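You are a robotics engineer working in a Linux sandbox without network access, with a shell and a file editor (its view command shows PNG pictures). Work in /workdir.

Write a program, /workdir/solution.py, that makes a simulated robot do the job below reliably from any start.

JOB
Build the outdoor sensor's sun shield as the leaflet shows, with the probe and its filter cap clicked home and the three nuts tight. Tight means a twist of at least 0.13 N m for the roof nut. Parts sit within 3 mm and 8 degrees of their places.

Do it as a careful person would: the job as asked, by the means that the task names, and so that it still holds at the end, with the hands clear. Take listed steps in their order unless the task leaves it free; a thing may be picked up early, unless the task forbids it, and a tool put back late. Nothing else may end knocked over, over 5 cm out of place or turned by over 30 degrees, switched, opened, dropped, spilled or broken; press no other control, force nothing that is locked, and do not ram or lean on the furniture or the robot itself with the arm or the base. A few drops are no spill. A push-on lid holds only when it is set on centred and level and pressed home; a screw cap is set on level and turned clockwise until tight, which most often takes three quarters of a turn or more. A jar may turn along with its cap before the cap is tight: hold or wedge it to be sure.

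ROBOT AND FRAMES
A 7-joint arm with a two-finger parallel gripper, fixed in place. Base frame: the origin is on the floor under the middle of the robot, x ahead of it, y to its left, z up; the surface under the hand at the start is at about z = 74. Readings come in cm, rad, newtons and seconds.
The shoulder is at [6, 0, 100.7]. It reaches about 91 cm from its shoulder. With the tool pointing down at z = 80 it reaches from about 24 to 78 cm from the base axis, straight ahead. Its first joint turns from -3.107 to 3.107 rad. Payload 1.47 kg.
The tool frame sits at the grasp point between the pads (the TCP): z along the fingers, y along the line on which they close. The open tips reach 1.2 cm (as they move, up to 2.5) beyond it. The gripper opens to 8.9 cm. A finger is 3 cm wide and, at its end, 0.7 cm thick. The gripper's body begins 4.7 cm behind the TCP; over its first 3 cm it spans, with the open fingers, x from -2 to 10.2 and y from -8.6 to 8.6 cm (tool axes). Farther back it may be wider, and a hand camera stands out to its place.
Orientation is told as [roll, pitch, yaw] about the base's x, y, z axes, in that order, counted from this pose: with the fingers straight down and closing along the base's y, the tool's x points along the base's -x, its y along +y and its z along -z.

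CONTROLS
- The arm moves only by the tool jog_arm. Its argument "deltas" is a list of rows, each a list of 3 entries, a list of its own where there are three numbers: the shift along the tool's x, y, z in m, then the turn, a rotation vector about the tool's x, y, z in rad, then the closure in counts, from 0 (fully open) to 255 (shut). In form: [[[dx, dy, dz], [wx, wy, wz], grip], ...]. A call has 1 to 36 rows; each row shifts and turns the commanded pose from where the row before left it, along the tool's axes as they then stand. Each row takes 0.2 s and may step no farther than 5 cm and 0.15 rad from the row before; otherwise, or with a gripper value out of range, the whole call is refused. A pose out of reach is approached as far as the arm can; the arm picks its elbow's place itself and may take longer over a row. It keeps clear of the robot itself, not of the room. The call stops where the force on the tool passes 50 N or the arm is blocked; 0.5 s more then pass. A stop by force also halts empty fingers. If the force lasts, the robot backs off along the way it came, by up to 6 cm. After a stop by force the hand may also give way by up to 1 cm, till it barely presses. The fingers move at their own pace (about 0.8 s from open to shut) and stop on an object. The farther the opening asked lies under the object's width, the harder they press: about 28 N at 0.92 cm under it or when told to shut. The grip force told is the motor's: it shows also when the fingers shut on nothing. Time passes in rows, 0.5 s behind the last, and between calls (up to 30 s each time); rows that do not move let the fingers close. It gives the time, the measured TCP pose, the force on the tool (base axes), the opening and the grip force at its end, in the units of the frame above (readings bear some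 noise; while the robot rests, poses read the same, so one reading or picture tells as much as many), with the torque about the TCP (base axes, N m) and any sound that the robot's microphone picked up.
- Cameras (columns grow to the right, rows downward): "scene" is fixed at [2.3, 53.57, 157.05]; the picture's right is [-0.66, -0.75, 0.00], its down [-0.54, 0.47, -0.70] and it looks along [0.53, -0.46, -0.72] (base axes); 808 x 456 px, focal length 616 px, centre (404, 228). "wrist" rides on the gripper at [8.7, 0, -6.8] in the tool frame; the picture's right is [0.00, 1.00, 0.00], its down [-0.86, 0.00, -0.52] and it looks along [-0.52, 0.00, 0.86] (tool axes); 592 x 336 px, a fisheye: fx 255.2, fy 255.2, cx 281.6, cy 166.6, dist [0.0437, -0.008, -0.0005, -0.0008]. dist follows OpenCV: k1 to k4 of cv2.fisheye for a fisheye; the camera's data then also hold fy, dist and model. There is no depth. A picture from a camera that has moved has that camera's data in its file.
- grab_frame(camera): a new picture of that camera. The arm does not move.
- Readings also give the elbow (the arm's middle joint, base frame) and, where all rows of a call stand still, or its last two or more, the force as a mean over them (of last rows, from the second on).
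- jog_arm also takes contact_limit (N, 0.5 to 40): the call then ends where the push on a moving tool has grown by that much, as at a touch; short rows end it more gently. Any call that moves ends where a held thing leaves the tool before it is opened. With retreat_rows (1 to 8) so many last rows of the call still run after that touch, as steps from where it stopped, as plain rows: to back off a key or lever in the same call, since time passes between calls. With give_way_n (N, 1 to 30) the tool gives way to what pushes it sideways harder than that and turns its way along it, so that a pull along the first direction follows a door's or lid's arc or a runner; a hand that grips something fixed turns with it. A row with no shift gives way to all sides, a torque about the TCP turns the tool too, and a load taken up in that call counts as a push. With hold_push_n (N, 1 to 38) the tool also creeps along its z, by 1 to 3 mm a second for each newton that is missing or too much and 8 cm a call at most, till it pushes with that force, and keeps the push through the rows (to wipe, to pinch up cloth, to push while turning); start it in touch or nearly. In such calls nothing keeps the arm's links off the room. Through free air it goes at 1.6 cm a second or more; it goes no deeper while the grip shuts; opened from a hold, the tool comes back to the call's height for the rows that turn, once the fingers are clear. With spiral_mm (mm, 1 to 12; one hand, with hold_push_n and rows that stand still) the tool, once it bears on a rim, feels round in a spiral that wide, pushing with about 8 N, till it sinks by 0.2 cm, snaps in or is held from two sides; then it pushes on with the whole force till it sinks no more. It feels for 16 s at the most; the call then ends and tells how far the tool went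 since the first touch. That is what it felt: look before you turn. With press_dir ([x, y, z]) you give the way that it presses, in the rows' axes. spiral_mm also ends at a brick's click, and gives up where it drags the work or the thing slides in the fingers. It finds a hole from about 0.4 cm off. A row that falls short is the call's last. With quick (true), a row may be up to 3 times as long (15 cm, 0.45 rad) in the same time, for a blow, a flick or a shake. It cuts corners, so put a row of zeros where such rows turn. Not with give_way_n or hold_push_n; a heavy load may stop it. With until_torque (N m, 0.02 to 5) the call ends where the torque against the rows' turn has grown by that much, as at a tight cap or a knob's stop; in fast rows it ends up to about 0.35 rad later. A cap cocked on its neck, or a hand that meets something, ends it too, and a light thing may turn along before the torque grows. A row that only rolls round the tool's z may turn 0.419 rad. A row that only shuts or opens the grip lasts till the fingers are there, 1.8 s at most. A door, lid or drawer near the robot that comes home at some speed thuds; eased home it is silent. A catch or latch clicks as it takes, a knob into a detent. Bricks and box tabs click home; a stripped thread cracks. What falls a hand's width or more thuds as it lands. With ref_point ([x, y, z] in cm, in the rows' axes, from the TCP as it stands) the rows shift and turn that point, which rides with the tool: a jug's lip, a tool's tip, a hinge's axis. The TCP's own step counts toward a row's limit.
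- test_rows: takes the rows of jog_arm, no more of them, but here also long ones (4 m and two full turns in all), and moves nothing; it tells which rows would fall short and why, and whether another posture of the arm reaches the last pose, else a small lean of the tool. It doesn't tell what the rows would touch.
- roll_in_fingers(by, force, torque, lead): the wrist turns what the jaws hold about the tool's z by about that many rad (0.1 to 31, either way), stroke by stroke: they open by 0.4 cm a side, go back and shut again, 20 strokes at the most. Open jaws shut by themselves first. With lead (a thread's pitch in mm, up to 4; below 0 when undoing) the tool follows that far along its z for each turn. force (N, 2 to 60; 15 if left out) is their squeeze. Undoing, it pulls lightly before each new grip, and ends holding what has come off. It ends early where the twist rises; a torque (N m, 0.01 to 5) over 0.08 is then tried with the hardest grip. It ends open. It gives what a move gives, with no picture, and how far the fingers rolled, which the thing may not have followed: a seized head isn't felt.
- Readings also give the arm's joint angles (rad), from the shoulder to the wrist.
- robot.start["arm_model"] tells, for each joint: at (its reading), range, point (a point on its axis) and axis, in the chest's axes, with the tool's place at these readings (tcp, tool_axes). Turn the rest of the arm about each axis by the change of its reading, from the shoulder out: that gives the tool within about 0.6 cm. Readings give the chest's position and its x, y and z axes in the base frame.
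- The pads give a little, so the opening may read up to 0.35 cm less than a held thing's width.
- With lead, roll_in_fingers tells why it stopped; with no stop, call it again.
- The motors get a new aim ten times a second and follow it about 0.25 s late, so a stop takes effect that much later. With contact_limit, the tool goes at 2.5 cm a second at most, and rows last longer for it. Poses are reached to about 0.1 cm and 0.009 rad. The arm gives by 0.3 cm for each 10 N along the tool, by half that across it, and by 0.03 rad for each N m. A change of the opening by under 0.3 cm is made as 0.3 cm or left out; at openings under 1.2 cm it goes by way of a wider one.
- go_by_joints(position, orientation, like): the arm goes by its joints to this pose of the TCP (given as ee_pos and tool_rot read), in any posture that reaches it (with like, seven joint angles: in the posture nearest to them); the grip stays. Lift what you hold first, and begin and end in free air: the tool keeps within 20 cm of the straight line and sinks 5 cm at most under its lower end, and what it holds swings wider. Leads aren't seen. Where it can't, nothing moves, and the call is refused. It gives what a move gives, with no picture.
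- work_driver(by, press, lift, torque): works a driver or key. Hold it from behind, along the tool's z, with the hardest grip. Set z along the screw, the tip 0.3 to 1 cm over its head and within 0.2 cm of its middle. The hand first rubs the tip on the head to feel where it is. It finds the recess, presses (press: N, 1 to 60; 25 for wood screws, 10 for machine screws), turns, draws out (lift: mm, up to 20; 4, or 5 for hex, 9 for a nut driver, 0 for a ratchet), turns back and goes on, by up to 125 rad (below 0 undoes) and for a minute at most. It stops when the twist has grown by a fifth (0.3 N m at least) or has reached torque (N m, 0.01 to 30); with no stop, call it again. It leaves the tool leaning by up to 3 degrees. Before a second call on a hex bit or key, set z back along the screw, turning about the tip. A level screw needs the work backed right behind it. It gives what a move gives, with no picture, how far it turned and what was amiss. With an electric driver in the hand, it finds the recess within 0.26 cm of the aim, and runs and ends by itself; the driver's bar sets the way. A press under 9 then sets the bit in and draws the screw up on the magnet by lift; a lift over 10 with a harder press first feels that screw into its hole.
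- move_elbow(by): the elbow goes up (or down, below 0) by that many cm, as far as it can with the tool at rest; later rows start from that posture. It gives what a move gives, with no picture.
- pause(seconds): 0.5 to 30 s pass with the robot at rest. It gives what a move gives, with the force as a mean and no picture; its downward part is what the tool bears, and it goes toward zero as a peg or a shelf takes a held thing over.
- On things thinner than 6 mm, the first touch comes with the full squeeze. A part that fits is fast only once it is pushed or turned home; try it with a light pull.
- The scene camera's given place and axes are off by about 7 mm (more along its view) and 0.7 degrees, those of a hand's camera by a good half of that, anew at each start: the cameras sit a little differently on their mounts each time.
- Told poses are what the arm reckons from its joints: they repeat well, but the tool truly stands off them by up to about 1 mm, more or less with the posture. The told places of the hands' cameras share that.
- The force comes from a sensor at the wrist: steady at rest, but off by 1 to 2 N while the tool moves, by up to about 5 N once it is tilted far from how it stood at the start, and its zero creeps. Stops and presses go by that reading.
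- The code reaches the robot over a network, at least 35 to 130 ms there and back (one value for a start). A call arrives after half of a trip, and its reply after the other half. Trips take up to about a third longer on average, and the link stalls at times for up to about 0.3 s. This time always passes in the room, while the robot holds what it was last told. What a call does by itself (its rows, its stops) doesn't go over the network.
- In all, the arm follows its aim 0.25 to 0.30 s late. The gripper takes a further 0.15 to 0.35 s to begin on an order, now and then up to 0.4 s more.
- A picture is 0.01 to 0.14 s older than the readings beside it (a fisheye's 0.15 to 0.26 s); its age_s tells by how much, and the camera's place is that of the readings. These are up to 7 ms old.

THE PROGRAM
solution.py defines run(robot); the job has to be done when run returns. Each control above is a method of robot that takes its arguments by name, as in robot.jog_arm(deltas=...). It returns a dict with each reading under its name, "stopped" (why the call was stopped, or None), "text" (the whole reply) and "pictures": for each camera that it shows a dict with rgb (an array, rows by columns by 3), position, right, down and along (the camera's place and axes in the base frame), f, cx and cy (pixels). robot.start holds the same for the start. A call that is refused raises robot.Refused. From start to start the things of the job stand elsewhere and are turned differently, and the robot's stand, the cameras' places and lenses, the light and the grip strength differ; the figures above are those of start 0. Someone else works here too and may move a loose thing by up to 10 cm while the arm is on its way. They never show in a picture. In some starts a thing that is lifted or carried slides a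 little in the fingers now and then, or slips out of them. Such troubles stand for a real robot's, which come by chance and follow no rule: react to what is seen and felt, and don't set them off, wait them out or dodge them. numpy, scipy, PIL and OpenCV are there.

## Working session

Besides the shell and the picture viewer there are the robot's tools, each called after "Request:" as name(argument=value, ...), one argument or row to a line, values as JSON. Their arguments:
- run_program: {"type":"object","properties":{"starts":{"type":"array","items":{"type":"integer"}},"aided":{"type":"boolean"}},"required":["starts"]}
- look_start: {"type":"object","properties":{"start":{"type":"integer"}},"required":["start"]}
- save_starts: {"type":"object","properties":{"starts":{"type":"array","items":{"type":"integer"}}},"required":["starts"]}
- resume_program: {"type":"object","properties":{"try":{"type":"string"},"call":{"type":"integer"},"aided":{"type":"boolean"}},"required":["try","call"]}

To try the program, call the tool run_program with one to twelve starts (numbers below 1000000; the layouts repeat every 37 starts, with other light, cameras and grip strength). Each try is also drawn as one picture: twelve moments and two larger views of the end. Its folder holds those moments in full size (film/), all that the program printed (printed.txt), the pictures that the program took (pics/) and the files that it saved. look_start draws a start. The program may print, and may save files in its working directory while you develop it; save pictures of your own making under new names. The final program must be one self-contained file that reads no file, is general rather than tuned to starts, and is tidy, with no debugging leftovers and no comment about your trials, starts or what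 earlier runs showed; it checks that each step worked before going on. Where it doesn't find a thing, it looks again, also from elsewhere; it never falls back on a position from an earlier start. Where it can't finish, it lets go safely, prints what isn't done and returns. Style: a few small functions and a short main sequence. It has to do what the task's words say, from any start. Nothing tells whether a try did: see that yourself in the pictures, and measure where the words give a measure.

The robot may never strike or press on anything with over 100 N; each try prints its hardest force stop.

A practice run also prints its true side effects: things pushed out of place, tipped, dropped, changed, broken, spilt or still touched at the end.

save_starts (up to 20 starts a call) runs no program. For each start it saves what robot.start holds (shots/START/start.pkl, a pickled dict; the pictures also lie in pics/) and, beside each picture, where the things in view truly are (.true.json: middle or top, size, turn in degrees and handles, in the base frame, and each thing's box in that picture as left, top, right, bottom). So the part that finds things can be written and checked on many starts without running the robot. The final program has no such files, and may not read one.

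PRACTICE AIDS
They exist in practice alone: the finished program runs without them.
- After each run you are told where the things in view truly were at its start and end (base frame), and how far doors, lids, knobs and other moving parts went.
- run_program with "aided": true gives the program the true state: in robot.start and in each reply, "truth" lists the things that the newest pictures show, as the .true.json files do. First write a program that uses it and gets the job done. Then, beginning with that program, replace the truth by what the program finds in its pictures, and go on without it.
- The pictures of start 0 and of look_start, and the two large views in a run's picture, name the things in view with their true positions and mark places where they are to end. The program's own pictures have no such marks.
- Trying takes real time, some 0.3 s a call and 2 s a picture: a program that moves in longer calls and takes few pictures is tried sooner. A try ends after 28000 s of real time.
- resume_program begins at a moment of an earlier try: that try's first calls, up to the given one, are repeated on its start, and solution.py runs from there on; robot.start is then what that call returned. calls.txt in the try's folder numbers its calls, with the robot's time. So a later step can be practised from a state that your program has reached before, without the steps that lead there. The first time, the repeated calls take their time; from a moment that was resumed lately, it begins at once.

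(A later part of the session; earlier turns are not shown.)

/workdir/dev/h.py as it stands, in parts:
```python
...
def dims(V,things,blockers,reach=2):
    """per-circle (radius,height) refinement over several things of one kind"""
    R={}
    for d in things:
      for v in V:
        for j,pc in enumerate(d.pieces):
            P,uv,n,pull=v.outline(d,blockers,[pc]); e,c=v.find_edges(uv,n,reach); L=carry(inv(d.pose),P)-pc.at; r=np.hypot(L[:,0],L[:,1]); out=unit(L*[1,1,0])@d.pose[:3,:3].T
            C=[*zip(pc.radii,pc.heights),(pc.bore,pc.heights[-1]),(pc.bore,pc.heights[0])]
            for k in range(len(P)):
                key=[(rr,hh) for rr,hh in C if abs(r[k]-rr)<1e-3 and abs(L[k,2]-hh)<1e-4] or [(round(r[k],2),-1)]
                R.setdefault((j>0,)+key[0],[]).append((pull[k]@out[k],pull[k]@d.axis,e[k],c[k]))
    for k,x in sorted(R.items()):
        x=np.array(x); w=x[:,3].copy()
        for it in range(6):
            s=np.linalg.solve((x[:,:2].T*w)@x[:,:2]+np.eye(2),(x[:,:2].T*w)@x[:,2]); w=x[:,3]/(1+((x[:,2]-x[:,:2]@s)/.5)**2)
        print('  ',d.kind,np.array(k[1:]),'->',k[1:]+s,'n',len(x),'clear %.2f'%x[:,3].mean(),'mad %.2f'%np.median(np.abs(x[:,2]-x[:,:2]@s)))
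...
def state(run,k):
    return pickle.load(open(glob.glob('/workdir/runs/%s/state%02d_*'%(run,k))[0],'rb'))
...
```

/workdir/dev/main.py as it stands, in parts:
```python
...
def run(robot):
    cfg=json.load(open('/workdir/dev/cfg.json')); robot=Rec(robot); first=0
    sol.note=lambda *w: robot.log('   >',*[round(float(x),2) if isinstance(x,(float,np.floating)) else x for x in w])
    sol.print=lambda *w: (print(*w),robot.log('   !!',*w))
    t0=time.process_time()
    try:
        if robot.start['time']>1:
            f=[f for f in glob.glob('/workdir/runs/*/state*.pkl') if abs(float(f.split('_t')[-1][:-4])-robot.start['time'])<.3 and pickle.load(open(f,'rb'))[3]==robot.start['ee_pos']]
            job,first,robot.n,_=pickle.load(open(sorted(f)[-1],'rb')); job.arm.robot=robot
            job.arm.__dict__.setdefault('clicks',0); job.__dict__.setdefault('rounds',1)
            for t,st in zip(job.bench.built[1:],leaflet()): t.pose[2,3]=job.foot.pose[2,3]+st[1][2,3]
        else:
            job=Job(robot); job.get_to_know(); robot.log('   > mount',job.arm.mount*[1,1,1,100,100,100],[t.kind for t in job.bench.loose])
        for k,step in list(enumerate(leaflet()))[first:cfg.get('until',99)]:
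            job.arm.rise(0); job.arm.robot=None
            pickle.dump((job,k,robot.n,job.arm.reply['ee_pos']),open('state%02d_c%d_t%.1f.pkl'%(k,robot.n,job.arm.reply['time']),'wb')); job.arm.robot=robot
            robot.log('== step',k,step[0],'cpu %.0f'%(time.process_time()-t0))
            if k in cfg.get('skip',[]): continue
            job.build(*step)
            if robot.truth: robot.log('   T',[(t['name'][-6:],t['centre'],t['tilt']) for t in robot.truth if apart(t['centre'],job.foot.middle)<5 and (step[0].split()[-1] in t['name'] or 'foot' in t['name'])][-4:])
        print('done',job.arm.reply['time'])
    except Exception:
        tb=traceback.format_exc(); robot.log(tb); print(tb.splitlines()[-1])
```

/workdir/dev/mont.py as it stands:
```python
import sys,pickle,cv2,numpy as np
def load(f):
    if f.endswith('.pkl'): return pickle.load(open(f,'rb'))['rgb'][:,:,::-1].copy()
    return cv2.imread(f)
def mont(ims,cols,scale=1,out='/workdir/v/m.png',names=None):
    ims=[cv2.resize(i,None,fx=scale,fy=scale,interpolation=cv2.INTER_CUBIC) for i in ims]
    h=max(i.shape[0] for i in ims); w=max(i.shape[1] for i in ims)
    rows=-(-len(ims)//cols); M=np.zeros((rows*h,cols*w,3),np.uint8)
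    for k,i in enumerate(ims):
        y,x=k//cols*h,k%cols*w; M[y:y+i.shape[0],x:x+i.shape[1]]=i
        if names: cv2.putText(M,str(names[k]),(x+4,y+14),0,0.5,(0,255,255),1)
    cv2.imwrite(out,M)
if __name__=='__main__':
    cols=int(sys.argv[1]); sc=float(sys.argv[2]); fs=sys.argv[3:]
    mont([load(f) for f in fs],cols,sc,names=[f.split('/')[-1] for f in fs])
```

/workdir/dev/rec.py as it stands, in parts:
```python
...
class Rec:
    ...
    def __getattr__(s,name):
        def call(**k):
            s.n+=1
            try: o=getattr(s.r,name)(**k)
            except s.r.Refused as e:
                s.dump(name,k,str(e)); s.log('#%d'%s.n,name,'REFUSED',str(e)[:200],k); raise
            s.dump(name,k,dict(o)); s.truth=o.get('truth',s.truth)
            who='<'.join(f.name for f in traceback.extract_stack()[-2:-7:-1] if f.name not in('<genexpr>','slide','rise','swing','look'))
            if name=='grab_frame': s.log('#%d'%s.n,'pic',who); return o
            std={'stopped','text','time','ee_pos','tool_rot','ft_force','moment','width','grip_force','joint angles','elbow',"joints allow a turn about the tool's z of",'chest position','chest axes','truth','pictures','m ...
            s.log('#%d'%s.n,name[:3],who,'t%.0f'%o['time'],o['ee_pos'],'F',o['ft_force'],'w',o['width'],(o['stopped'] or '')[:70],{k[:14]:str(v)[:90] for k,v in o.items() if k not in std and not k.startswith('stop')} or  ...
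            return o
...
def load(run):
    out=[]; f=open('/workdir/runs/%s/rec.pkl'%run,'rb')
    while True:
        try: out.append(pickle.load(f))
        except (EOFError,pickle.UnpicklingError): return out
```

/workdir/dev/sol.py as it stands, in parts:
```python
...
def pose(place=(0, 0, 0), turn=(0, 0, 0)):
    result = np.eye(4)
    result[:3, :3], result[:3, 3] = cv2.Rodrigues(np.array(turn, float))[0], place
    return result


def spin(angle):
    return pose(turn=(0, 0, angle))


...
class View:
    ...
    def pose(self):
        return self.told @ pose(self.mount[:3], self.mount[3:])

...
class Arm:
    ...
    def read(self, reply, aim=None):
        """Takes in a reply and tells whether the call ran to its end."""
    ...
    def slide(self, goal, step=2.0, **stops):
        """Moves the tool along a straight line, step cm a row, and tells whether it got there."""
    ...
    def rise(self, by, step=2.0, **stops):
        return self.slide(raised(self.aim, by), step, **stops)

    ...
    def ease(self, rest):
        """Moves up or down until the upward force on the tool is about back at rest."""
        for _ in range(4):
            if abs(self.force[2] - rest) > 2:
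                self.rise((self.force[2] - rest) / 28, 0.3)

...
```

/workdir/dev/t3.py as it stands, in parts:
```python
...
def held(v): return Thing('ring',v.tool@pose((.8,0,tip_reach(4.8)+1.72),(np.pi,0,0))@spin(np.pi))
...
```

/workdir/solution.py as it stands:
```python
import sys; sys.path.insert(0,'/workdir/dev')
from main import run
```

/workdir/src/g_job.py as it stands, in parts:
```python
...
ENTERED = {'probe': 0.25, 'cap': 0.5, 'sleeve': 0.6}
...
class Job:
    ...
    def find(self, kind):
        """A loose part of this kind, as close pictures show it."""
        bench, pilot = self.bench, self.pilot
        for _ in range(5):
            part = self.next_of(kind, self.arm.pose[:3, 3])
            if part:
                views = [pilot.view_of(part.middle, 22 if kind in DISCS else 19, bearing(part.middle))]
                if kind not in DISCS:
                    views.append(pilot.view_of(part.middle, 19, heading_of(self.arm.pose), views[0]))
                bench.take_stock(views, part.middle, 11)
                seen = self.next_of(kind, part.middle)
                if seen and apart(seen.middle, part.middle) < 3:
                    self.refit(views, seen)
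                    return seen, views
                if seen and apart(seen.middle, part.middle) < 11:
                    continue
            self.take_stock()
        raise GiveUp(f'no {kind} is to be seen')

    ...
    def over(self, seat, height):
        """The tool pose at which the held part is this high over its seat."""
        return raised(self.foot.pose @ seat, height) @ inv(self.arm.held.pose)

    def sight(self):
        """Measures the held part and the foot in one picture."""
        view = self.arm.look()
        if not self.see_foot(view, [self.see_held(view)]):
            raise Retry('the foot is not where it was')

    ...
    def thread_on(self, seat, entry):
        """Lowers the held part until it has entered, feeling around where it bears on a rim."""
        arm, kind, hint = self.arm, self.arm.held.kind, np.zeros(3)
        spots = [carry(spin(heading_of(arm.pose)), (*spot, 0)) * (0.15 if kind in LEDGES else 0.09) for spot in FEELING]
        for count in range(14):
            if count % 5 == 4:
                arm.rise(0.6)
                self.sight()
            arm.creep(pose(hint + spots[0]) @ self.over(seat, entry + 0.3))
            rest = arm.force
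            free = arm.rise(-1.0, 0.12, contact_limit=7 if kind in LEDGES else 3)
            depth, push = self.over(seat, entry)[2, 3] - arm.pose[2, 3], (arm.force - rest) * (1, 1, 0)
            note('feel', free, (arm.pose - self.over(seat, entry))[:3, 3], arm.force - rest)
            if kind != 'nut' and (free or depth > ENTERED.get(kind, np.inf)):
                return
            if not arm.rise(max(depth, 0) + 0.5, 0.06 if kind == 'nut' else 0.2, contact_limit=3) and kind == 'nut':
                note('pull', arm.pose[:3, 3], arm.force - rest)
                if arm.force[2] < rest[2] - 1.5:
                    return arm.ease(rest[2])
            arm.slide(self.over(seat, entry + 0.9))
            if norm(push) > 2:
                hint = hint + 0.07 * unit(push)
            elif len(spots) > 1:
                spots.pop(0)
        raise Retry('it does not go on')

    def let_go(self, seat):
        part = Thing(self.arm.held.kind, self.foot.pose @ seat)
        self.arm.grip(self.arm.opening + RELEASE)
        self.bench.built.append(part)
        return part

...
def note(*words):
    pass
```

```bash
cd /workdir; cat runs/013_start1/log.txt | tail -5; python3 - <<'E'
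import sys;sys.path.insert(0,'dev')
from h import *
a=load('013_start1')[0][2]; print(a['time'],a['ee_pos'],a['width'],list(a.keys()))
print(state('012_start1',13)[2:], glob.glob('runs/012_start1/state13*'))
E
sed -n '478,484p' runs/012_start1/calls.txt | cut -c1-160; grep -n "^#47[7-9]\|^#48[0-3]" runs/012_start1/log.txt | cut -c1-140
```

```text
  File "/workdir/dev/main.py", line 16, in run
    job,first,robot.n,_=pickle.load(open(sorted(f)[-1],'rb')); job.arm.robot=robot
                                         ~~~~~~~~~^^^^
IndexError: list index out of range

681.9 [54.21, -13.96, 95.3] 2.16 ['stopped', 'text', 'time', 'ee_pos', 'tool_rot', 'ft_force', 'moment', 'width', 'grip_force', 'joint angles', 'elbow', 'chest position', 'chest axes', 'truth', 'pictures', 'arm_model']
(481, [55.54, -3.88, 98.56]) ['runs/012_start1/state13_c481_t689.7.pkl']
478 688.5 s jog_arm
479 688.6 s grab_frame
480 689.7 s jog_arm
481 692.0 s go_by_joints
482 693.9 s jog_arm
483 694.0 s grab_frame
484 696.5 s go_by_joints
625:#477 jog fit_part<build t685 [55.58, -3.89, 92.74] F [-1.0, -0.3, 4.0] w 1.56  
626:#478 jog grip<fit_part t686 [55.57, -3.89, 92.74] F [0.3, -0.4, 0.0] w 2.16  
627:#479 jog fit_part<build t688 [55.54, -3.88, 98.59] F [0.4, -0.4, -0.2] w 2.16  
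628:#480 pic fit_part<build<run<<module>
631:#481 jog run<<module> t690 [55.54, -3.88, 98.56] F [0.4, -0.4, -0.1] w 2.16  
633:#482 go_ travel<view_of<find<pick t692 [54.23, -13.99, 95.29] F [0.3, -0.5, -0.1] w 2.16  
634:#483 jog travel<view_of<find t694 [54.24, -13.96, 92.33] F [0.2, -0.6, 0.0] w 2.16  
```

```bash
cd /workdir; python3 - <<'E'
s=open('dev/main.py').read()
i=s.index("            f=[f for f"); j=s.index("            job.arm.__dict__")
s=s[:i]+"            job,first,robot.n,_=pickle.load(open(glob.glob('/workdir/runs/%s/state%02d_*'%tuple(cfg['state']))[0],'rb')); job.arm.robot=robot; job.arm.read(robot.start)\n"+s[j:]
s=s.replace("(k,robot.n,job.arm.reply['time'])","(k,robot.n-1,job.arm.reply['time'])")
open('dev/main.py','w').write(s)
E
echo '{"state":["012_start1",13]}' > dev/cfg.json
```

```text
(no output)
```

Request:
resume_program(
  try="012_start1",
  call=481,
  aided=true,
)

```text
start 1: the program ran to its end; ended at 682 s after 0 calls; force stops 0; side effects: none; picture: runs/014_start1/film.png
truly, at the start (base frame, cm): shield foot middle [55.7, -4.1, 82.9], turned -90.0 degrees; louvre ring middle [52.6, 15.9, 76.2], turned -76.0 degrees; louvre ring middle [52.6, 29.6, 76.2], turned -122.0 degrees; louvre ring middle [66.1, 15.9, 76.2], turned -49.0 degrees; louvre ring middle [52.7, -24.1, 76.2], turned -99.0 degrees; louvre ring middle [52.7, -37.8, 76.2], turned -63.0 degrees; louvre ring middle [66.1, 29.6, 76.2], turned -138.0 degrees; shut louvre middle [66.2, -37.8, 76.2], turned -70.0 degrees; roof sleeve middle [49.1, 5.9, 75.9], turned -90.0 degrees; roof sleeve middle [54.1, 5.9, 75.9], turned -90.0 degrees; roof sleeve middle [59.1, 5.9, 75.9], turned -90.0 degrees; shield roof middle [66.2,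 -24.1, 76.2], turned -107.0 degrees; sensor probe middle [65.7, -14.1, 78.3], turned -90.0 degrees; filter cap middle [68.0, -2.8, 75.8], turned -5.0 degrees; roof nut middle [49.2, -14.1, 76.1], turned -90.0 degrees; roof nut middle [54.2, -14.1, 76.1], turned -90.0 degrees
truly, at the end (base frame, cm): shield foot middle [55.7, -4.1, 82.9], turned -90.0 degrees; louvre ring middle [55.7, -4.0, 79.6], turned 150.0 degrees; louvre ring middle [55.7, -4.0, 82.8], turned 150.0 degrees; louvre ring middle [55.7, -4.0, 81.2], turned -90.0 degrees; louvre ring middle [55.7, -4.2, 78.0], turned -90.0 degrees; louvre ring middle [55.7, -4.1, 84.4], turned -89.0 degrees; louvre ring middle [55.7, -4.1, 86.0], turned 150.0 degrees; shut louvre middle [55.6, -4.1, 87.6], turned -90.0 degrees; shield roof middle [55.7, -4.1, 90.2], turned -90.0 degrees; roof nut middle [49.2, -14.1, 76.1], turned -90.0 degrees; roof nut middle [54.2, -14.1, 76.1], turned -90.0 degrees; roof nut middle [59.2, -14.1, 76.1], turned -90.0 degrees; sun shield board middle [61.6, -4.1, 75.1], turned -90.0 degrees; sun shield leaflet middle [89.5, -4.0, 87.3], turned -91.0 degrees
AttributeError: 'Arm' object has no attribute 'clicks'
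```

```bash
cd /workdir; python3 - <<'E'
s=open('dev/main.py').read()
s=s.replace("; job.arm.read(robot.start)\n","\n").replace("job.__dict__.setdefault('rounds',1)\n","job.__dict__.setdefault('rounds',1); job.arm.read(robot.start)\n")
open('dev/main.py','w').write(s)
E
mkdir -p /tmp/dry && cd /tmp/dry && python3 - <<'E'
import sys;sys.path.insert(0,'/workdir/dev')
from h import *
import main
class F:
    class Refused(Exception): pass
    start=load('013_start1')[0][2]
    def jog_arm(s,**k): return s.start
    def go_by_joints(s,**k): raise SystemExit('reached first swing')
main.run(F())
E
```

```text
reached first swing
```

Request:
resume_program(
  try="012_start1",
  call=481,
  aided=true,
)

```text
start 1: the program ran to its end; ended at 804 s after 96 calls; force stops 1, the hardest at 57 N; side effects: shield nut1 is still touched; picture: runs/015_start1/film.png
truly, at the start (base frame, cm): shield foot middle [55.7, -4.1, 82.9], turned -90.0 degrees; louvre ring middle [52.6, 15.9, 76.2], turned -76.0 degrees; louvre ring middle [52.6, 29.6, 76.2], turned -122.0 degrees; louvre ring middle [66.1, 15.9, 76.2], turned -49.0 degrees; louvre ring middle [52.7, -24.1, 76.2], turned -99.0 degrees; louvre ring middle [52.7, -37.8, 76.2], turned -63.0 degrees; louvre ring middle [66.1, 29.6, 76.2], turned -138.0 degrees; shut louvre middle [66.2, -37.8, 76.2], turned -70.0 degrees; roof sleeve middle [49.1, 5.9, 75.9], turned -90.0 degrees; roof sleeve middle [54.1, 5.9, 75.9], turned -90.0 degrees; roof sleeve middle [59.1, 5.9, 75.9], turned -90.0 degrees; shield roof middle [66.2, -24.1, 76.2], turned -107.0 degrees; sensor probe middle [65.7, -14.1, 78.3], turned -90.0 degrees; filter cap middle [68.0, -2.8, 75.8], turned -5.0 degrees; roof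 nut middle [49.2, -14.1, 76.1], turned -90.0 degrees; roof nut middle [54.2, -14.1, 76.1], turned -90.0 degrees
truly, at the end (base frame, cm): shield foot middle [60.3, -9.2, 83.4], turned -123.0 degrees; louvre ring middle [60.5, -9.4, 80.1], turned 117.0 degrees; louvre ring middle [60.3, -9.2, 83.3], turned 117.0 degrees; louvre ring middle [60.4, -9.3, 81.7], turned -123.0 degrees; louvre ring middle [60.6, -9.5, 78.5], turned -123.0 degrees; louvre ring middle [60.1, -9.2, 84.8], turned -123.0 degrees; louvre ring middle [59.9, -9.1, 86.4], turned 117.0 degrees; shut louvre middle [59.8, -9.0, 88.0], turned -123.0 degrees; shield roof middle [59.6, -8.9, 90.6], turned -123.0 degrees; roof nut middle [49.2, -14.1, 76.1], turned -90.0 degrees; roof nut middle [60.8, -15.3, 93.7], turned -15.0 degrees; roof nut middle [57.9, -16.6, 76.0], turned -11.0 degrees; sun shield board middle [61.6, -4.1, 75.1], turned -90.0 degrees; sun shield leaflet middle [89.5, -4.0, 87.3], turned -91.0 degrees
nut: the foot is not where it was; looking again
sol.GiveUp: there is no place to put the nut down
```

```bash
cd /workdir; grep "==\|   >\|!!\|   T\|Error" runs/015_start1/log.txt | cut -c1-700 | head -70
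```

```text
== step 13 nut cpu 0
   > refit nut [ 54.12 -14.02  76.09] 0.68 0.92
   > grasp 2.14 0 False 255.0
   > refit nut [ 54.12 -13.98  76.09] 0.51 0.93
   > grasp 2.36 0 False 255.0
   > held False 0.57 [-0.13  0.01  0.01] 0.01 0.6 [-0.02  0.    0.09] 1.24
   > place 0.57 -0.21
   > held False 0.72 [ 0.05  0.04 -0.  ] 0.01 0.74 [ 0.05  0.04 -0.04] 1.24
   > foot 0.48 [55.54 -3.9  74.95] [-0.05 -0.01 -0.02] [-0.04  0.13 -0.28]
   > feel False [ 0.06 -0.03 -0.07] [ 3.6 -0.4 -0.3]
   > pull [58.74 -4.02 94.65] [ 1.1 -0.3  0. ]
   > feel False [ 0.11 -0.04 -0.07] [-0.2 -0.3  0.2]
   > pull [58.87 -4.03 94.65] [-0.3 -0.2 -0.6]
   > feel False [ 0.13 -0.02 -0.03] [-0.1  0.1  0.3]
   > pull [58.89 -4.01 94.69] [-0.9  0.  -0.6]
   > feel False [-0.04  0.03  0.06] [ 0.3 -0.2  0.7]
   > held False 0.6 [ 0.09 -0.03 -0.01] 0.01 0.73 [ 0.18 -0.03 -0.16] 6.6
   > foot 0.59 [55.67 -3.96 74.94] [ 0.12 -0.06 -0.01] [-0.02  0.04  0.32]
   > feel False [0.19 0.13 0.17] [ 0.1 -0.1  0.5]
   > feel False [ 0.1  -0.06 -0.01] [ 1.2  1.8 -2. ]
   > feel False [ 0.1  -0.04  0.  ] [ 0.2 -0.1  0.5]
   > pull [58.91 -4.04 94.72] [-0.2 -0.2 -0.5]
   > feel False [0.5  0.02 0.91] [-0.2  0.  -0.2]
   > pull [59.26 -3.95 95.65] [-0.5 -0.1  0.1]
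   > feel False [ 0.32 -0.01  0.94] [0.2 0.2 0. ]
   > pull [59.02 -4.   95.71] [-0.1 -0.1 -0.5]
   > held True 0.53 [-0.01  0.06 -0.  ] 0.01 0.7 [ 0.21  0.04 -0.14] 9.45
   > foot 0.18 [55.5  -4.08 75.02] [-0.16 -0.12  0.07] [-0.01  0.03  0.11]
   !! nut: the foot is not where it was; looking again
```

```bash
cd /workdir; awk '/> place/,0' runs/015_start1/log.txt | grep -v "   > held\|pic " | sed 's/<fit_part[<a-z]*//; s/stopped in row \([0-9]*\): the force on the tool changed.*/STOP\1/' | cut -c1-130 | head -90
```

```text
   > place 0.57 -0.21
   > foot 0.48 [55.54 -3.9  74.95] [-0.05 -0.01 -0.02] [-0.04  0.13 -0.28]
#506 jog creep<thread_on t720 [58.76, -4.02, 95.57] F [0.3, -0.5, 0.0] w 2.09  
#507 jog creep<thread_on t721 [58.79, -3.93, 95.22] F [0.4, -0.7, 0.2] w 2.09  
#508 jog creep<thread_on t722 [58.7, -4.01, 94.99] F [0.4, -0.4, 0.0] w 2.09  
#509 jog creep<thread_on t722 [58.81, -4.0, 95.02] F [0.2, -0.5, -0.1] w 2.09  
#510 jog creep<thread_on t723 [58.8, -4.0, 95.01] F [0.2, -0.4, 0.0] w 2.09  
#511 jog thread_on t725 [58.82, -4.02, 94.65] F [3.8, -0.8, -0.3] w 2.09 STOP5
   > feel False [ 0.06 -0.03 -0.07] [ 3.6 -0.4 -0.3]
#512 jog thread_on t727 [58.74, -4.02, 94.65] F [1.3, -0.7, 0.0] w 2.09 STOP6
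   > pull [58.74 -4.02 94.65] [ 1.1 -0.3  0. ]
#513 jog thread_on t728 [58.74, -3.97, 95.64] F [0.3, -0.6, -0.3] w 2.09  
#514 jog creep<thread_on t728 [58.82, -3.93, 95.54] F [0.5, -0.4, 0.0] w 2.09  
#515 jog creep<thread_on t730 [58.81, -4.05, 95.15] F [0.7, -0.6, 0.1] w 2.09  
#516 jog creep<thread_on t730 [58.89, -4.02, 95.1] F [0.3, -0.5, 0.0] w 2.09  
#517 jog creep<thread_on t731 [58.8, -3.99, 94.96] F [0.1, -0.2, -0.1] w 2.09  
#518 jog creep<thread_on t732 [58.89, -3.97, 95.08] F [0.4, -0.5, 0.0] w 2.09  
#519 jog thread_on t734 [58.87, -4.03, 94.65] F [0.2, -0.8, 0.2] w 2.09 STOP6
   > feel False [ 0.11 -0.04 -0.07] [-0.2 -0.3  0.2]
#520 jog thread_on t736 [58.87, -4.03, 94.65] F [0.1, -0.7, -0.6] w 2.09 STOP5
   > pull [58.87 -4.03 94.65] [-0.3 -0.2 -0.6]
#521 jog thread_on t736 [58.73, -3.89, 95.61] F [0.5, -0.7, -0.2] w 2.09  
#522 jog creep<thread_on t737 [58.97, -4.02, 95.55] F [0.2, -0.7, -0.1] w 2.09  
#523 jog creep<thread_on t738 [58.89, -4.02, 95.26] F [0.3, -0.7, 0.0] w 2.09  
#524 jog creep<thread_on t739 [58.9, -4.01, 94.97] F [0.4, -0.5, 0.1] w 2.09  
#525 jog creep<thread_on t740 [58.93, -4.02, 95.02] F [0.3, -0.6, 0.0] w 2.09  
#526 jog thread_on t742 [58.89, -4.01, 94.69] F [0.2, -0.5, 0.3] w 2.09 STOP4
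   > feel False [ 0.13 -0.02 -0.03] [-0.1  0.1  0.3]
#527 jog thread_on t743 [58.89, -4.01, 94.69] F [-0.6, -0.6, -0.6] w 2.09 STOP5
   > pull [58.89 -4.01 94.69] [-0.9  0.  -0.6]
#528 jog thread_on t744 [58.78, -4.03, 95.59] F [-0.1, -0.7, -0.4] w 2.09  
#529 jog creep<thread_on t745 [58.81, -3.89, 95.49] F [0.3, -0.5, -0.1] w 2.09  
#530 jog creep<thread_on t746 [58.69, -3.99, 95.33] F [0.4, -0.6, 0.0] w 2.09  
#531 jog creep<thread_on t747 [58.82, -4.01, 94.97] F [0.2, -0.6, 0.1] w 2.09  
#532 jog creep<thread_on t748 [58.72, -4.06, 95.0] F [0.4, -0.5, -0.1] w 2.09  
#533 jog creep<thread_on t749 [58.71, -3.97, 95.01] F [0.2, -0.6, -0.1] w 2.09  
#534 jog thread_on t751 [58.72, -3.96, 94.78] F [0.5, -0.8, 0.6] w 2.09 STOP6
   > feel False [-0.04  0.03  0.06] [ 0.3 -0.2  0.7]
#535 jog thread_on t753 [58.7, -3.96, 95.27] F [0.4, -0.6, -0.2] w 2.09  
#536 jog thread_on t754 [58.7, -4.09, 95.64] F [0.3, -0.9, -0.2] w 2.09  
#537 jog thread_on t755 [58.78, -3.98, 96.3] F [0.3, -0.8, -0.3] w 2.09  
   > foot 0.59 [55.67 -3.96 74.94] [ 0.12 -0.06 -0.01] [-0.02  0.04  0.32]
#539 jog creep<thread_on t756 [58.85, -3.95, 95.46] F [0.1, -0.7, 0.0] w 2.09  
#540 jog creep<thread_on t757 [58.87, -3.96, 95.19] F [0.3, -0.7, 0.0] w 2.09  
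#541 jog creep<thread_on t758 [58.85, -3.85, 95.07] F [0.1, -0.6, 0.0] w 2.09  
#542 jog creep<thread_on t759 [58.84, -3.95, 95.02] F [0.1, -0.7, -0.2] w 2.09  
#543 jog creep<thread_on t760 [58.98, -3.86, 94.98] F [0.2, -0.6, 0.1] w 2.09  
#544 jog thread_on t762 [59.0, -3.87, 94.89] F [0.3, -0.7, 0.6] w 2.09 STOP5
   > feel False [0.19 0.13 0.17] [ 0.1 -0.1  0.5]
#545 jog thread_on t764 [58.93, -3.85, 95.45] F [0.2, -0.7, -0.2] w 2.09  
#546 jog thread_on t765 [58.74, -4.01, 95.66] F [0.3, -0.7, -0.2] w 2.09  
#547 jog creep<thread_on t766 [58.88, -4.16, 95.53] F [0.1, -0.5, -0.2] w 2.09  
#548 jog creep<thread_on t767 [58.86, -4.07, 95.18] F [0.2, -0.7, -0.2] w 2.09  
#549 jog creep<thread_on t768 [58.93, -4.04, 95.05] F [0.1, -0.4, 0.0] w 2.09  
#550 jog creep<thread_on t769 [58.84, -4.06, 95.03] F [0.1, -0.5, -0.1] w 2.09  
#551 jog creep<thread_on t770 [58.92, -4.18, 95.02] F [0.1, -0.4, -0.1] w 2.09  
#552 jog thread_on t771 [58.91, -4.06, 94.71] F [1.3, 1.4, -2.1] w 2.09 STOP5
   > feel False [ 0.1  -0.06 -0.01] [ 1.2  1.8 -2. ]
#553 jog thread_on t774 [58.93, -4.13, 95.32] F [0.2, -0.7, -0.2] w 2.09  
#554 jog thread_on t774 [58.82, -4.12, 95.68] F [0.0, -0.5, -0.4] w 2.09  
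#555 jog creep<thread_on t775 [58.91, -3.98, 95.56] F [0.2, -0.8, -0.2] w 2.09  
#556 jog creep<thread_on t776 [58.93, -4.08, 95.24] F [0.1, -0.7, -0.1] w 2.09  
#557 jog creep<thread_on t777 [58.94, -3.94, 95.0] F [0.2, -0.8, 0.0] w 2.09  
#558 jog creep<thread_on t778 [58.92, -4.11, 95.01] F [0.1, -0.7, -0.1] w 2.09  
#559 jog creep<thread_on t779 [58.92, -4.1, 95.02] F [0.1, -0.8, -0.1] w 2.09  
#560 jog thread_on t781 [58.91, -4.04, 94.72] F [0.3, -0.9, 0.4] w 2.09 STOP7
   > feel False [ 0.1  -0.04  0.  ] [ 0.2 -0.1  0.5]
#561 jog thread_on t782 [58.91, -4.04, 94.72] F [-0.1, -1.0, -0.6] w 2.09 STOP4
   > pull [58.91 -4.04 94.72] [-0.2 -0.2 -0.5]
#562 jog thread_on t783 [58.66, -4.0, 94.93] F [-1.3, -0.2, -12.8] w 2.09  
#563 jog creep<thread_on t785 [59.13, -3.89, 95.7] F [-0.7, -0.9, -13.4] w 2.05  
#564 jog creep<thread_on t786 [59.23, -3.97, 95.67] F [1.5, -1.0, -6.1] w 2.05  
#565 jog creep<thread_on t787 [59.33, -3.98, 95.62] F [3.0, -1.0, -3.3] w 2.05 STOP3
#566 jog thread_on t789 [59.31, -3.98, 95.63] F [2.8, -1.0, -3.5] w 2.05 STOP4
   > feel False [0.5  0.02 0.91] [-0.2  0.  -0.2]
#567 jog thread_on t791 [59.26, -3.95, 95.65] F [2.5, -1.1, -3.2] w 2.05 STOP7
   > pull [59.26 -3.95 95.65] [-0.5 -0.1  0.1]
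#568 jog thread_on t792 [58.88, -4.08, 95.79] F [3.8, -0.8, -2.0] w 2.05  
#569 jog creep<thread_on t793 [58.81, -3.87, 95.82] F [4.6, -1.0, 1.6] w 2.05  
#570 jog creep<thread_on t794 [58.99, -3.97, 95.74] F [2.9, -0.9, -2.8] w 2.05 STOP3
#571 jog thread_on t796 [59.13, -4.01, 95.66] F [3.1, -0.7, -2.8] w 2.05 STOP5
   > feel False [ 0.32 -0.01  0.94] [0.2 0.2 0. ]
#572 jog thread_on t798 [59.02, -4.0, 95.71] F [2.8, -1.0, -3.3] w 2.0 STOP7
   > pull [59.02 -4.   95.71] [-0.1 -0.1 -0.5]
#573 jog thread_on t798 [58.9, -3.92, 95.76] F [3.9, -0.8, -2.0] w 2.0  
#574 jog thread_on t799 [58.64, -4.0, 95.86] F [1.4, -0.6, -9.4] w 2.0  
   > foot 0.18 [55.5  -4.08 75.02] [-0.16 -0.12  0.07] [-0.01  0.03  0.11]
   !! nut: the foot is not where it was; looking again
#576 jog travel<put_down t802 [58.79, -3.94, 102.23] F [0.1, -0.6, -13.9] w 2.0  
#577 go_ travel<put_down<build<run t804 [60.09, -15.21, 95.2] F [-0.2, 0.0, -0.7] w 2.24 the force on the tool passed its limit at
```

```bash
cd /workdir; ls -l --time-style=+%H:%M:%S runs/015_start1 runs/015_start1/pics | awk '{print $6,$7}' | grep -v json | tr '\n' ';'; echo; ls -l --time-style=+%H:%M:%S runs/012_start1/state* runs/012_start1/log.txt runs/012_start1/solution.py| awk '{print $6,substr($7,17)}' | tr '\n' ';'; echo; ls -ld --time-style=+%H:%M:%S runs/01[345]* runs/01[345]*/log.txt | awk '{print $6,$7}'; uptime
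```

```text
 ; ;00:00:00 calls.txt;20:38:37 film;00:00:00 film.png;20:35:01 log.txt;20:31:37 pics;20:35:01 printed.txt;20:35:01 rec.pkl;20:00:35 solution.py;20:00:42 state13_c481_t682.8.pkl; ; ; ;00:00:00 534_wrist.png;00:00:00 537_wrist.png;00:00:00 542_wrist.png;00:00:00 551_wrist.png;00:00:00 556_wrist.png;00:00:00 589_wrist.png;00:00:00 628_wrist.png;
18:55:57 log.txt;17:41:30 solution.py;17:42:59 state00_c11_t30.6.pkl;17:46:10 state01_c63_t99.4.pkl;17:51:14 state02_c128_t200.0.pkl;17:53:31 state03_c160_t248.0.pkl;17:55:51 state04_c191_t293.5.pkl;17:57:22 state05_c220_t333.2.pkl;17:59:35 state06_c248_t376.6.pkl;18:01:49 state07_c276_t416.1.pkl;18:04:05 state08_c304_t451.0.pkl;18:07:41 state09_c346_t503.5.pkl;18:12:25 state10_c386_t558.4.pkl;18:14:55 state11_c416_t600.2.pkl;18:17:46 state12_c452_t652.8.pkl;18:20:00 state13_c481_t689.7.pkl;
19:51:05 runs/013_start1
19:50:39 runs/013_start1/log.txt
20:00:02 runs/014_start1
19:59:27 runs/014_start1/log.txt
20:38:38 runs/015_start1
20:35:01 runs/015_start1/log.txt
 20:40:01 up  5:46,  0 users,  load average: 0.00, 0.00, 0.00
```

```bash
cd /workdir; python3 - <<'E'
def sub(f,a,b):
    s=open(f).read(); assert s.count(a)==1,(f,a,s.count(a)); open(f,'w').write(s.replace(a,b))
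sub('src/g_job.py','''            if kind != 'nut' and (free or depth > ENTERED.get(kind, np.inf)):
                return
            if not arm.rise(max(depth, 0) + 0.5, 0.06 if kind == 'nut' else 0.2, contact_limit=3) and kind == 'nut':
                note('pull', arm.pose[:3, 3], arm.force - rest)
                if arm.force[2] < rest[2] - 1.5:
                    return arm.ease(rest[2])
            arm.slide(self.over(seat, entry + 0.9))
''','''            if self.has_caught() if kind == 'nut' else free or depth > ENTERED.get(kind, np.inf):
                return
            arm.slide(self.over(seat, entry + 0.9), 0.3, contact_limit=6)
''')
sub('src/g_job.py','''    def let_go(''','''    def has_caught(self):
        """Gives the nut the start of a turn and pulls lightly, twice; tells whether the thread holds it."""
        arm = self.arm
        axis = pose((arm.pose @ arm.held.pose)[:3, 3])
        arm.slide(axis @ spin(-0.5) @ inv(axis) @ arm.aim)
        return not any(arm.rise(0.6, 0.06, contact_limit=3) for _ in range(2))

    def let_go(''')
sub('src/g_job.py','''            if count % 5 == 4:
                arm.rise(0.6)
                self.sight()
''','''            if count % 5 == 4:
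                self.sight()
''')
sub('src/g_job.py',"range(5):\n            arm.read(arm.robot.roll_in_fingers(by=12,","range(6):\n            arm.read(arm.robot.roll_in_fingers(by=14,")
sub('dev/rec.py',"'t%.0f'%o['time'],","'t%.0f'%o['time'],time.strftime('%H%M%S'),")
E
echo '{"state":["012_start1",13],"until":14}' > dev/cfg.json; python3 -c "import sys;sys.path.insert(0,'dev');import h"
```

```text
(no output)
```

Request:
resume_program(
  try="012_start1",
  call=481,
  aided=true,
)

```text
start 1: the program ran to its end; ended at 1508 s after 500 calls; force stops 0; side effects: none; picture: runs/016_start1/film.png
truly, at the start (base frame, cm): shield foot middle [55.7, -4.1, 82.9], turned -90.0 degrees; louvre ring middle [52.6, 15.9, 76.2], turned -76.0 degrees; louvre ring middle [52.6, 29.6, 76.2], turned -122.0 degrees; louvre ring middle [66.1, 15.9, 76.2], turned -49.0 degrees; louvre ring middle [52.7, -24.1, 76.2], turned -99.0 degrees; louvre ring middle [52.7, -37.8, 76.2], turned -63.0 degrees; louvre ring middle [66.1, 29.6, 76.2], turned -138.0 degrees; shut louvre middle [66.2, -37.8, 76.2], turned -70.0 degrees; roof sleeve middle [49.1, 5.9, 75.9], turned -90.0 degrees; roof sleeve middle [54.1, 5.9, 75.9], turned -90.0 degrees; roof sleeve middle [59.1, 5.9, 75.9], turned -90.0 degrees; shield roof middle [66.2, -24.1, 76.2], turned -107.0 degrees; sensor probe middle [65.7, -14.1, 78.3], turned -90.0 degrees; filter cap middle [68.0, -2.8, 75.8], turned -5.0 degrees; roof nut middle [49.2, -14.1, 76.1], turned -90.0 degrees; roof nut middle [54.2, -14.1, 76.1], turned -90.0 degrees
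truly, at the end (base frame, cm): shield foot middle [54.7, -5.6, 82.9], turned -109.0 degrees; louvre ring middle [54.7, -5.5, 79.6], turned 131.0 degrees; louvre ring middle [54.7, -5.5, 82.8], turned 131.0 degrees; louvre ring middle [54.7, -5.5, 81.2], turned -109.0 degrees; louvre ring middle [54.7, -5.7, 78.0], turned -110.0 degrees; louvre ring middle [54.7, -5.6, 84.4], turned -108.0 degrees; louvre ring middle [54.8, -5.6, 86.0], turned 131.0 degrees; shut louvre middle [54.7, -5.5, 87.6], turned -109.0 degrees; roof sleeve middle [52.3, -7.7, 88.9], turned 138.0 degrees; roof sleeve middle [57.8, -6.6, 88.9], turned 157.0 degrees; roof sleeve middle [54.1, -2.4, 88.9], turned 169.0 degrees; shield roof middle [36.0, 0.2, 75.2], turned -110.0 degrees; roof nut middle [49.2, -14.1, 76.1], turned -90.0 degrees; roof nut middle [53.6, -22.0, 76.1], turned 15.0 degrees; roof nut middle [59.2, -14.1, 76.1], turned -90.0 degrees; sun shield board middle [61.6, -4.1, 75.1], turned -90.0 degrees
nut: it does not go on; looking again
nut: the fingers met something; looking again
nut: the fingers met something; looking again
nut: the fingers met something; looking again
nut: the fingers met something; looking again
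nut: the fingers met something; looking again
nut: the fingers met something; looking again
nut: the fingers met something; looking again
nut: the fingers met something; looking again
nut: the fingers met something; looking again
sol.GiveUp: the nut could not be fitted
```

```bash
cd /workdir; awk '/> place/,0' runs/016_start1/log.txt | grep -v "   > held\|pic " | sed 's/<fit_part[<a-z]*//; s/stopped in row \([0-9]*\): the force on the tool changed.*/STOP\1/' | cut -c1-330 | grep -v "^joint\|^elbow\|^chest\|^ee_pos\|^tool_rot\|^width\|^grip\|^time\|^ft_\|^joints" | head -60
```

```text
   > place 0.58 -0.38
   > foot 0.47 [55.46 -3.76 75.01] [-0.14  0.14  0.04] [-0.05  0.2  -0.09]
#507 jog creep<thread_on t721 204832 [58.61, -3.75, 95.52] F [0.3, -0.5, 0.2] w 2.09  
#508 jog creep<thread_on t722 204840 [58.73, -3.78, 95.36] F [0.1, -0.5, 0.7] w 2.09  
#509 jog creep<thread_on t722 204859 [58.65, -3.85, 95.19] F [0.8, 0.1, 2.3] w 2.09  
#510 jog creep<thread_on t723 204918 [58.69, -3.83, 95.18] F [0.2, -0.1, 3.6] w 2.09  
#511 jog creep<thread_on t724 204941 [58.7, -3.84, 95.18] F [-1.1, -0.1, 5.4] w 2.09  
#512 jog thread_on t726 205020 [58.7, -3.84, 95.19] F [0.2, -0.5, 1.0] w 2.09 STOP4
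   > feel False [ 0.03 -0.03  0.4 ] [ 1.3 -0.4 -4.4]
#513 jog has_caught<thread_on t727 205101 [58.65, -3.79, 95.23] F [0.1, -0.5, 1.1] w 2.09  
#514 jog has_caught t730 205133 [58.66, -3.82, 95.78] F [0.5, -0.4, -0.1] w 2.09  
#515 jog thread_on t731 205138 [58.65, -3.74, 95.68] F [0.3, -0.4, -0.1] w 2.09  
#516 jog creep<thread_on t732 205141 [58.73, -3.85, 95.54] F [0.4, -0.5, 0.2] w 2.09  
#517 jog creep<thread_on t733 205147 [58.74, -3.77, 95.37] F [0.0, -0.6, 0.8] w 2.09  
#518 jog creep<thread_on t734 205205 [58.78, -3.76, 95.17] F [0.1, 0.2, 2.7] w 2.09  
#519 jog creep<thread_on t735 205227 [58.8, -3.79, 95.17] F [-0.4, 0.5, 3.7] w 2.09  
#520 jog creep<thread_on t736 205245 [58.81, -3.84, 95.17] F [1.0, 0.1, 4.7] w 2.09  
#521 jog thread_on t737 205317 [58.8, -3.85, 95.18] F [0.5, -0.7, 1.0] w 2.09 STOP4
   > feel False [ 0.13 -0.04  0.39] [-0.5 -0.8 -3.7]
#522 jog has_caught<thread_on t739 205347 [58.75, -3.92, 95.18] F [0.7, -0.7, 1.6] w 2.09  
#523 jog has_caught t741 205410 [58.67, -3.91, 95.79] F [0.4, -0.6, -0.3] w 2.09  
#524 jog thread_on t743 205415 [58.55, -3.89, 95.65] F [0.3, -0.5, 0.0] w 2.09  
#525 jog creep<thread_on t744 205417 [58.56, -3.81, 95.67] F [0.3, -0.6, -0.1] w 2.09  
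#526 jog creep<thread_on t745 205426 [58.69, -3.82, 95.27] F [0.8, -0.8, 1.2] w 2.09  
#527 jog creep<thread_on t746 205441 [58.57, -3.79, 95.2] F [0.5, -0.2, 2.8] w 2.09  
#528 jog creep<thread_on t747 205458 [58.57, -3.79, 95.19] F [-0.3, -0.3, 3.9] w 2.09  
#529 jog creep<thread_on t748 205512 [58.59, -3.77, 95.19] F [-1.0, -0.3, 5.3] w 2.09  
#530 jog thread_on t749 205538 [58.57, -3.78, 95.2] F [0.4, -0.7, 1.1] w 2.09 STOP4
   > feel False [-0.1   0.03  0.41] [ 1.4 -0.4 -4.2]
#531 jog has_caught<thread_on t750 205608 [58.56, -3.81, 95.22] F [0.5, -0.4, 1.5] w 2.09  
#532 jog has_caught t753 205638 [58.53, -3.81, 95.74] F [0.3, -0.6, -0.1] w 2.09  
#533 jog thread_on t754 205644 [58.63, -3.81, 95.68] F [0.4, -0.7, -0.3] w 2.09  
#534 jog creep<thread_on t755 205647 [58.67, -3.78, 95.53] F [0.3, -0.6, -0.1] w 2.09  
#535 jog creep<thread_on t756 205656 [58.66, -3.68, 95.34] F [0.0, -1.1, 0.6] w 2.09  
#536 jog creep<thread_on t757 205714 [58.71, -3.68, 95.18] F [0.1, 0.1, 2.4] w 2.09  
#537 jog creep<thread_on t758 205729 [58.72, -3.72, 95.17] F [-0.4, -0.1, 4.0] w 2.09  
#538 jog creep<thread_on t759 205746 [58.71, -3.72, 95.17] F [0.5, -0.2, 4.8] w 2.09  
#539 jog thread_on t760 205813 [58.7, -3.73, 95.18] F [0.1, -0.6, 1.2] w 2.09 STOP4
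   > feel False [0.03 0.08 0.39] [-0.4 -0.4 -3.6]
#540 jog has_caught<thread_on t762 205841 [58.64, -3.76, 95.22] F [0.0, -0.7, 1.0] w 2.09  
#541 jog has_caught t764 205910 [58.62, -3.73, 95.77] F [0.2, -0.7, -0.2] w 2.09  
#542 jog thread_on t766 205916 [58.65, -3.87, 95.65] F [0.0, -0.5, -0.1] w 2.09  
   > foot 0.53 [55.36 -3.77 75.  ] [-0.09 -0.02 -0.01] [ 0.02 -0.01 -0.34]
#544 jog creep<thread_on t767 205922 [58.61, -3.88, 95.61] F [0.1, -0.7, -0.2] w 2.09  
#545 jog creep<thread_on t768 205932 [58.63, -3.92, 95.33] F [0.1, -0.5, 0.5] w 2.09  
#546 jog creep<thread_on t769 205956 [58.55, -3.93, 95.31] F [-0.2, -1.0, 3.8] w 2.09  
#547 jog creep<thread_on t770 210017 [58.68, -3.94, 95.19] F [-1.8, -0.2, 5.7] w 2.09  
#548 jog creep<thread_on t771 210039 [58.67, -3.93, 95.18] F [-1.1, -0.5, 7.1] w 2.09  
#549 jog thread_on t772 210109 [58.63, -3.88, 95.22] F [0.6, -0.9, 1.4] w 2.09 STOP4
   > feel False [ 0.01 -0.04  0.44] [ 1.7 -0.4 -5.7]
#550 jog has_caught<thread_on t773 210139 [58.52, -3.93, 95.22] F [0.0, -0.5, 1.1] w 2.09  
#551 jog has_caught t776 210204 [58.59, -3.95, 95.77] F [0.1, -0.7, -0.2] w 2.09  
#552 jog thread_on t778 210208 [58.53, -3.89, 95.61] F [0.3, -1.0, -0.3] w 2.09  
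#553 jog creep<thread_on t778 210210 [58.83, -3.8, 95.63] F [0.0, -0.7, 0.0] w 2.09  
#554 jog creep<thread_on t780 210218 [58.82, -3.81, 95.35] F [0.0, -0.6, 0.9] w 2.09  
#555 jog creep<thread_on t780 210238 [58.86, -3.87, 95.17] F [0.8, -0.5, 3.1] w 2.09  
#556 jog creep<thread_on t781 210254 [58.84, -3.87, 95.17] F [0.2, -0.4, 4.5] w 2.09  
#557 jog creep<thread_on t782 210312 [58.83, -3.91, 95.17] F [1.6, -0.7, 5.4] w 2.09  
#558 jog thread_on t784 210342 [58.74, -3.9, 95.2] F [0.5, -0.6, 1.3] w 2.09 STOP4
   > feel False [ 0.12 -0.06  0.42] [-1.1  0.1 -4.1]
```

```bash
cd /workdir; awk '/== step/,/> place/' runs/016_start1/log.txt | head -32 | cut -c1-150 | grep -v "creep"; grep -n "!!" runs/016_start1/log.txt | head -3; python3 - <<'E'
import sys;sys.path.insert(0,'dev')
from h import *
run='016_start1'; R=load(run); m=state('012_start1',13)[0].arm.mount
for n,(a,k,o) in enumerate(R):
    if isinstance(o,str): continue
    for t in o.get('truth',[]):
        if t['name']=='shield roof' and (n<1 or t['centre']!=last): print(n+481,a,t['centre'],t['tilt'],o.get('ee_pos'))
        if t['name']=='shield roof': last=t['centre']
    if n>135: break
P=[n for n,(a,k,o) in enumerate(R) if a=='grab_frame']
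mont([np.uint8(R[n][2]['pictures']['wrist']['rgb'][:,:,::-1]) for n in P[2:8]],3,.8,names=[n+481 for n in P[2:8]])
E
```

```text
== step 13 nut cpu 0
#483 go_ travel<view_of<find<hover t684 204124 [54.23, -13.93, 92.35] F [0.1, -0.6, 0.0] w 2.16  
#484 pic view_of<find<hover<pick
#485 go_ travel<view_of<find<hover t687 204135 [45.85, -11.83, 89.26] F [0.9, -1.2, -0.2] w 2.16  
#486 jog travel<view_of<find t690 204142 [45.9, -11.79, 83.31] F [1.0, -1.3, 0.5] w 2.16  
#487 pic view_of<find<hover<pick
   > refit nut [ 54.1  -14.    76.11] 0.68 0.92
   > grasp 2.23 0 False 255.0
#488 jog grip<hover t692 204151 [45.88, -11.79, 83.29] F [1.0, -1.3, 0.4] w 3.56  
#489 jog travel<hover t694 204157 [45.85, -11.75, 93.36] F [1.0, -1.4, 0.2] w 3.56  
#490 go_ travel<hover<pick<build t697 204204 [54.11, -14.01, 85.45] F [0.3, -0.5, -0.1] w 3.56  
#491 jog travel<hover<pick t698 204209 [54.14, -14.05, 82.48] F [0.2, -0.5, 0.2] w 3.56  
#492 pic hover<pick<build<run
   > refit nut [ 54.15 -13.94  76.11] 0.54 0.93
   > grasp 2.71 0 False 255.0
#493 jog pick<build<run t701 204257 [54.15, -14.01, 79.91] F [0.2, -1.1, 0.7] w 3.56  
#499 jog grip<pick t707 204635 [54.19, -14.01, 78.99] F [1.0, -3.6, 4.1] w 2.09  
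#500 jog pick<build t708 204721 [54.07, -13.91, 80.26] F [0.1, -1.6, -0.3] w 2.09  
#501 jog pick<build t709 204750 [54.06, -13.93, 82.8] F [0.4, -0.4, 0.0] w 2.09  
#502 pic pick<build<run<<module>
   > held False 0.56 [ 0.   -0.06  0.  ] 0.01 0.58 [ 0.02 -0.05 -0.01] 1.19
#503 jog travel<approach t712 204759 [54.02, -13.9, 92.88] F [0.4, -0.6, -0.1] w 2.09  
#504 go_ travel<approach<fit_part<build t714 204809 [58.83, -3.93, 105.92] F [0.4, -0.5, -0.2] w 2.09  
#505 jog travel<approach<fit_part t719 204825 [58.78, -3.9, 95.98] F [0.4, -0.6, 0.1] w 2.09  
   > place 0.58 -0.38
179:   !! nut: it does not go on; looking again
221:   !! nut: the fingers met something; looking again
248:   !! nut: the fingers met something; looking again
481 start [55.7, -4.1, 90.2] 0 [54.21, -13.96, 95.3]
506 grab_frame [56.1, -4.4, 90.9] 11 None
509 jog_arm [56.2, -4.4, 91.2] 0 [58.65, -3.85, 95.19]
513 jog_arm [56.2, -4.4, 91.1] 3 [58.65, -3.79, 95.23]
514 jog_arm [56.2, -4.5, 90.9] 11 [58.66, -3.82, 95.78]
518 jog_arm [56.2, -4.5, 91.2] 1 [58.78, -3.76, 95.17]
523 jog_arm [56.2, -4.5, 90.9] 11 [58.67, -3.91, 95.79]
526 jog_arm [56.2, -4.5, 91.0] 6 [58.69, -3.82, 95.27]
527 jog_arm [56.2, -4.5, 91.2] 0 [58.57, -3.79, 95.2]
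531 jog_arm [56.3, -4.6, 91.2] 2 [58.56, -3.81, 95.22]
532 jog_arm [56.2, -4.6, 90.9] 11 [58.53, -3.81, 95.74]
536 jog_arm [56.3, -4.6, 91.2] 0 [58.71, -3.68, 95.18]
540 jog_arm [56.3, -4.6, 91.1] 4 [58.64, -3.76, 95.22]
541 jog_arm [56.3, -4.6, 90.9] 11 [58.62, -3.73, 95.77]
546 jog_arm [56.2, -4.7, 90.9] 10 [58.55, -3.93, 95.31]
547 jog_arm [56.3, -4.6, 91.2] 1 [58.68, -3.94, 95.19]
549 jog_arm [56.3, -4.6, 91.1] 3 [58.63, -3.88, 95.22]
550 jog_arm [56.3, -4.7, 91.0] 5 [58.52, -3.93, 95.22]
551 jog_arm [56.3, -4.7, 90.9] 11 [58.59, -3.95, 95.77]
555 jog_arm [56.3, -4.7, 91.2] 1 [58.86, -3.87, 95.17]
558 jog_arm [56.3, -4.7, 91.1] 2 [58.74, -3.9, 95.2]
564 jog_arm [56.3, -4.7, 91.2] 1 [58.53, -3.84, 95.2]
568 jog_arm [56.3, -4.8, 91.1] 3 [58.31, -3.92, 95.21]
569 jog_arm [56.3, -4.7, 91.1] 4 [58.32, -3.88, 95.74]
573 jog_arm [56.3, -4.7, 91.2] 0 [58.73, -3.72, 95.19]
577 jog_arm [56.4, -4.7, 91.2] 0 [58.64, -3.82, 95.16]
578 jog_arm [56.3, -4.8, 90.9] 11 [58.65, -3.85, 95.67]
582 jog_arm [56.4, -4.7, 91.2] 1 [58.54, -3.9, 95.22]
585 jog_arm [56.4, -4.8, 91.2] 1 [58.53, -3.92, 95.22]
586 jog_arm [56.4, -4.8, 91.1] 2 [58.51, -3.94, 95.23]
587 jog_arm [56.4, -4.8, 90.9] 11 [58.49, -3.97, 95.79]
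592 jog_arm [56.4, -4.8, 91.2] 1 [58.5, -4.02, 95.2]
593 jog_arm [56.4, -4.8, 91.0] 5 [58.47, -4.11, 95.22]
594 jog_arm [56.5, -4.9, 91.1] 5 [58.43, -4.13, 95.22]
595 jog_arm [56.5, -4.9, 90.9] 11 [58.41, -4.13, 95.75]
599 jog_arm [56.5, -4.9, 91.1] 3 [58.31, -3.81, 95.22]
600 jog_arm [56.5, -4.9, 91.2] 1 [58.31, -3.9, 95.19]
601 jog_arm [56.5, -4.8, 91.2] 1 [58.34, -3.9, 95.18]
602 jog_arm [56.5, -4.9, 91.1] 3 [58.32, -3.92, 95.21]
603 jog_arm [56.6, -4.9, 91.0] 6 [58.38, -3.88, 95.23]
604 jog_arm [56.6, -5.0, 90.9] 11 [58.38, -3.98, 95.8]
608 jog_arm [56.6, -4.9, 91.2] 1 [58.34, -3.8, 95.19]
611 jog_arm [56.6, -5.0, 91.0] 6 [58.31, -3.94, 95.24]
612 jog_arm [56.6, -5.1, 91.0] 7 [58.21, -4.03, 95.22]
613 jog_arm [56.6, -5.1, 90.8] 12 [58.21, -4.04, 95.8]
616 jog_arm [56.6, -5.1, 90.9] 11 [58.31, -3.83, 95.33]
617 jog_arm [56.7, -5.1, 91.2] 2 [58.33, -3.78, 95.22]
```

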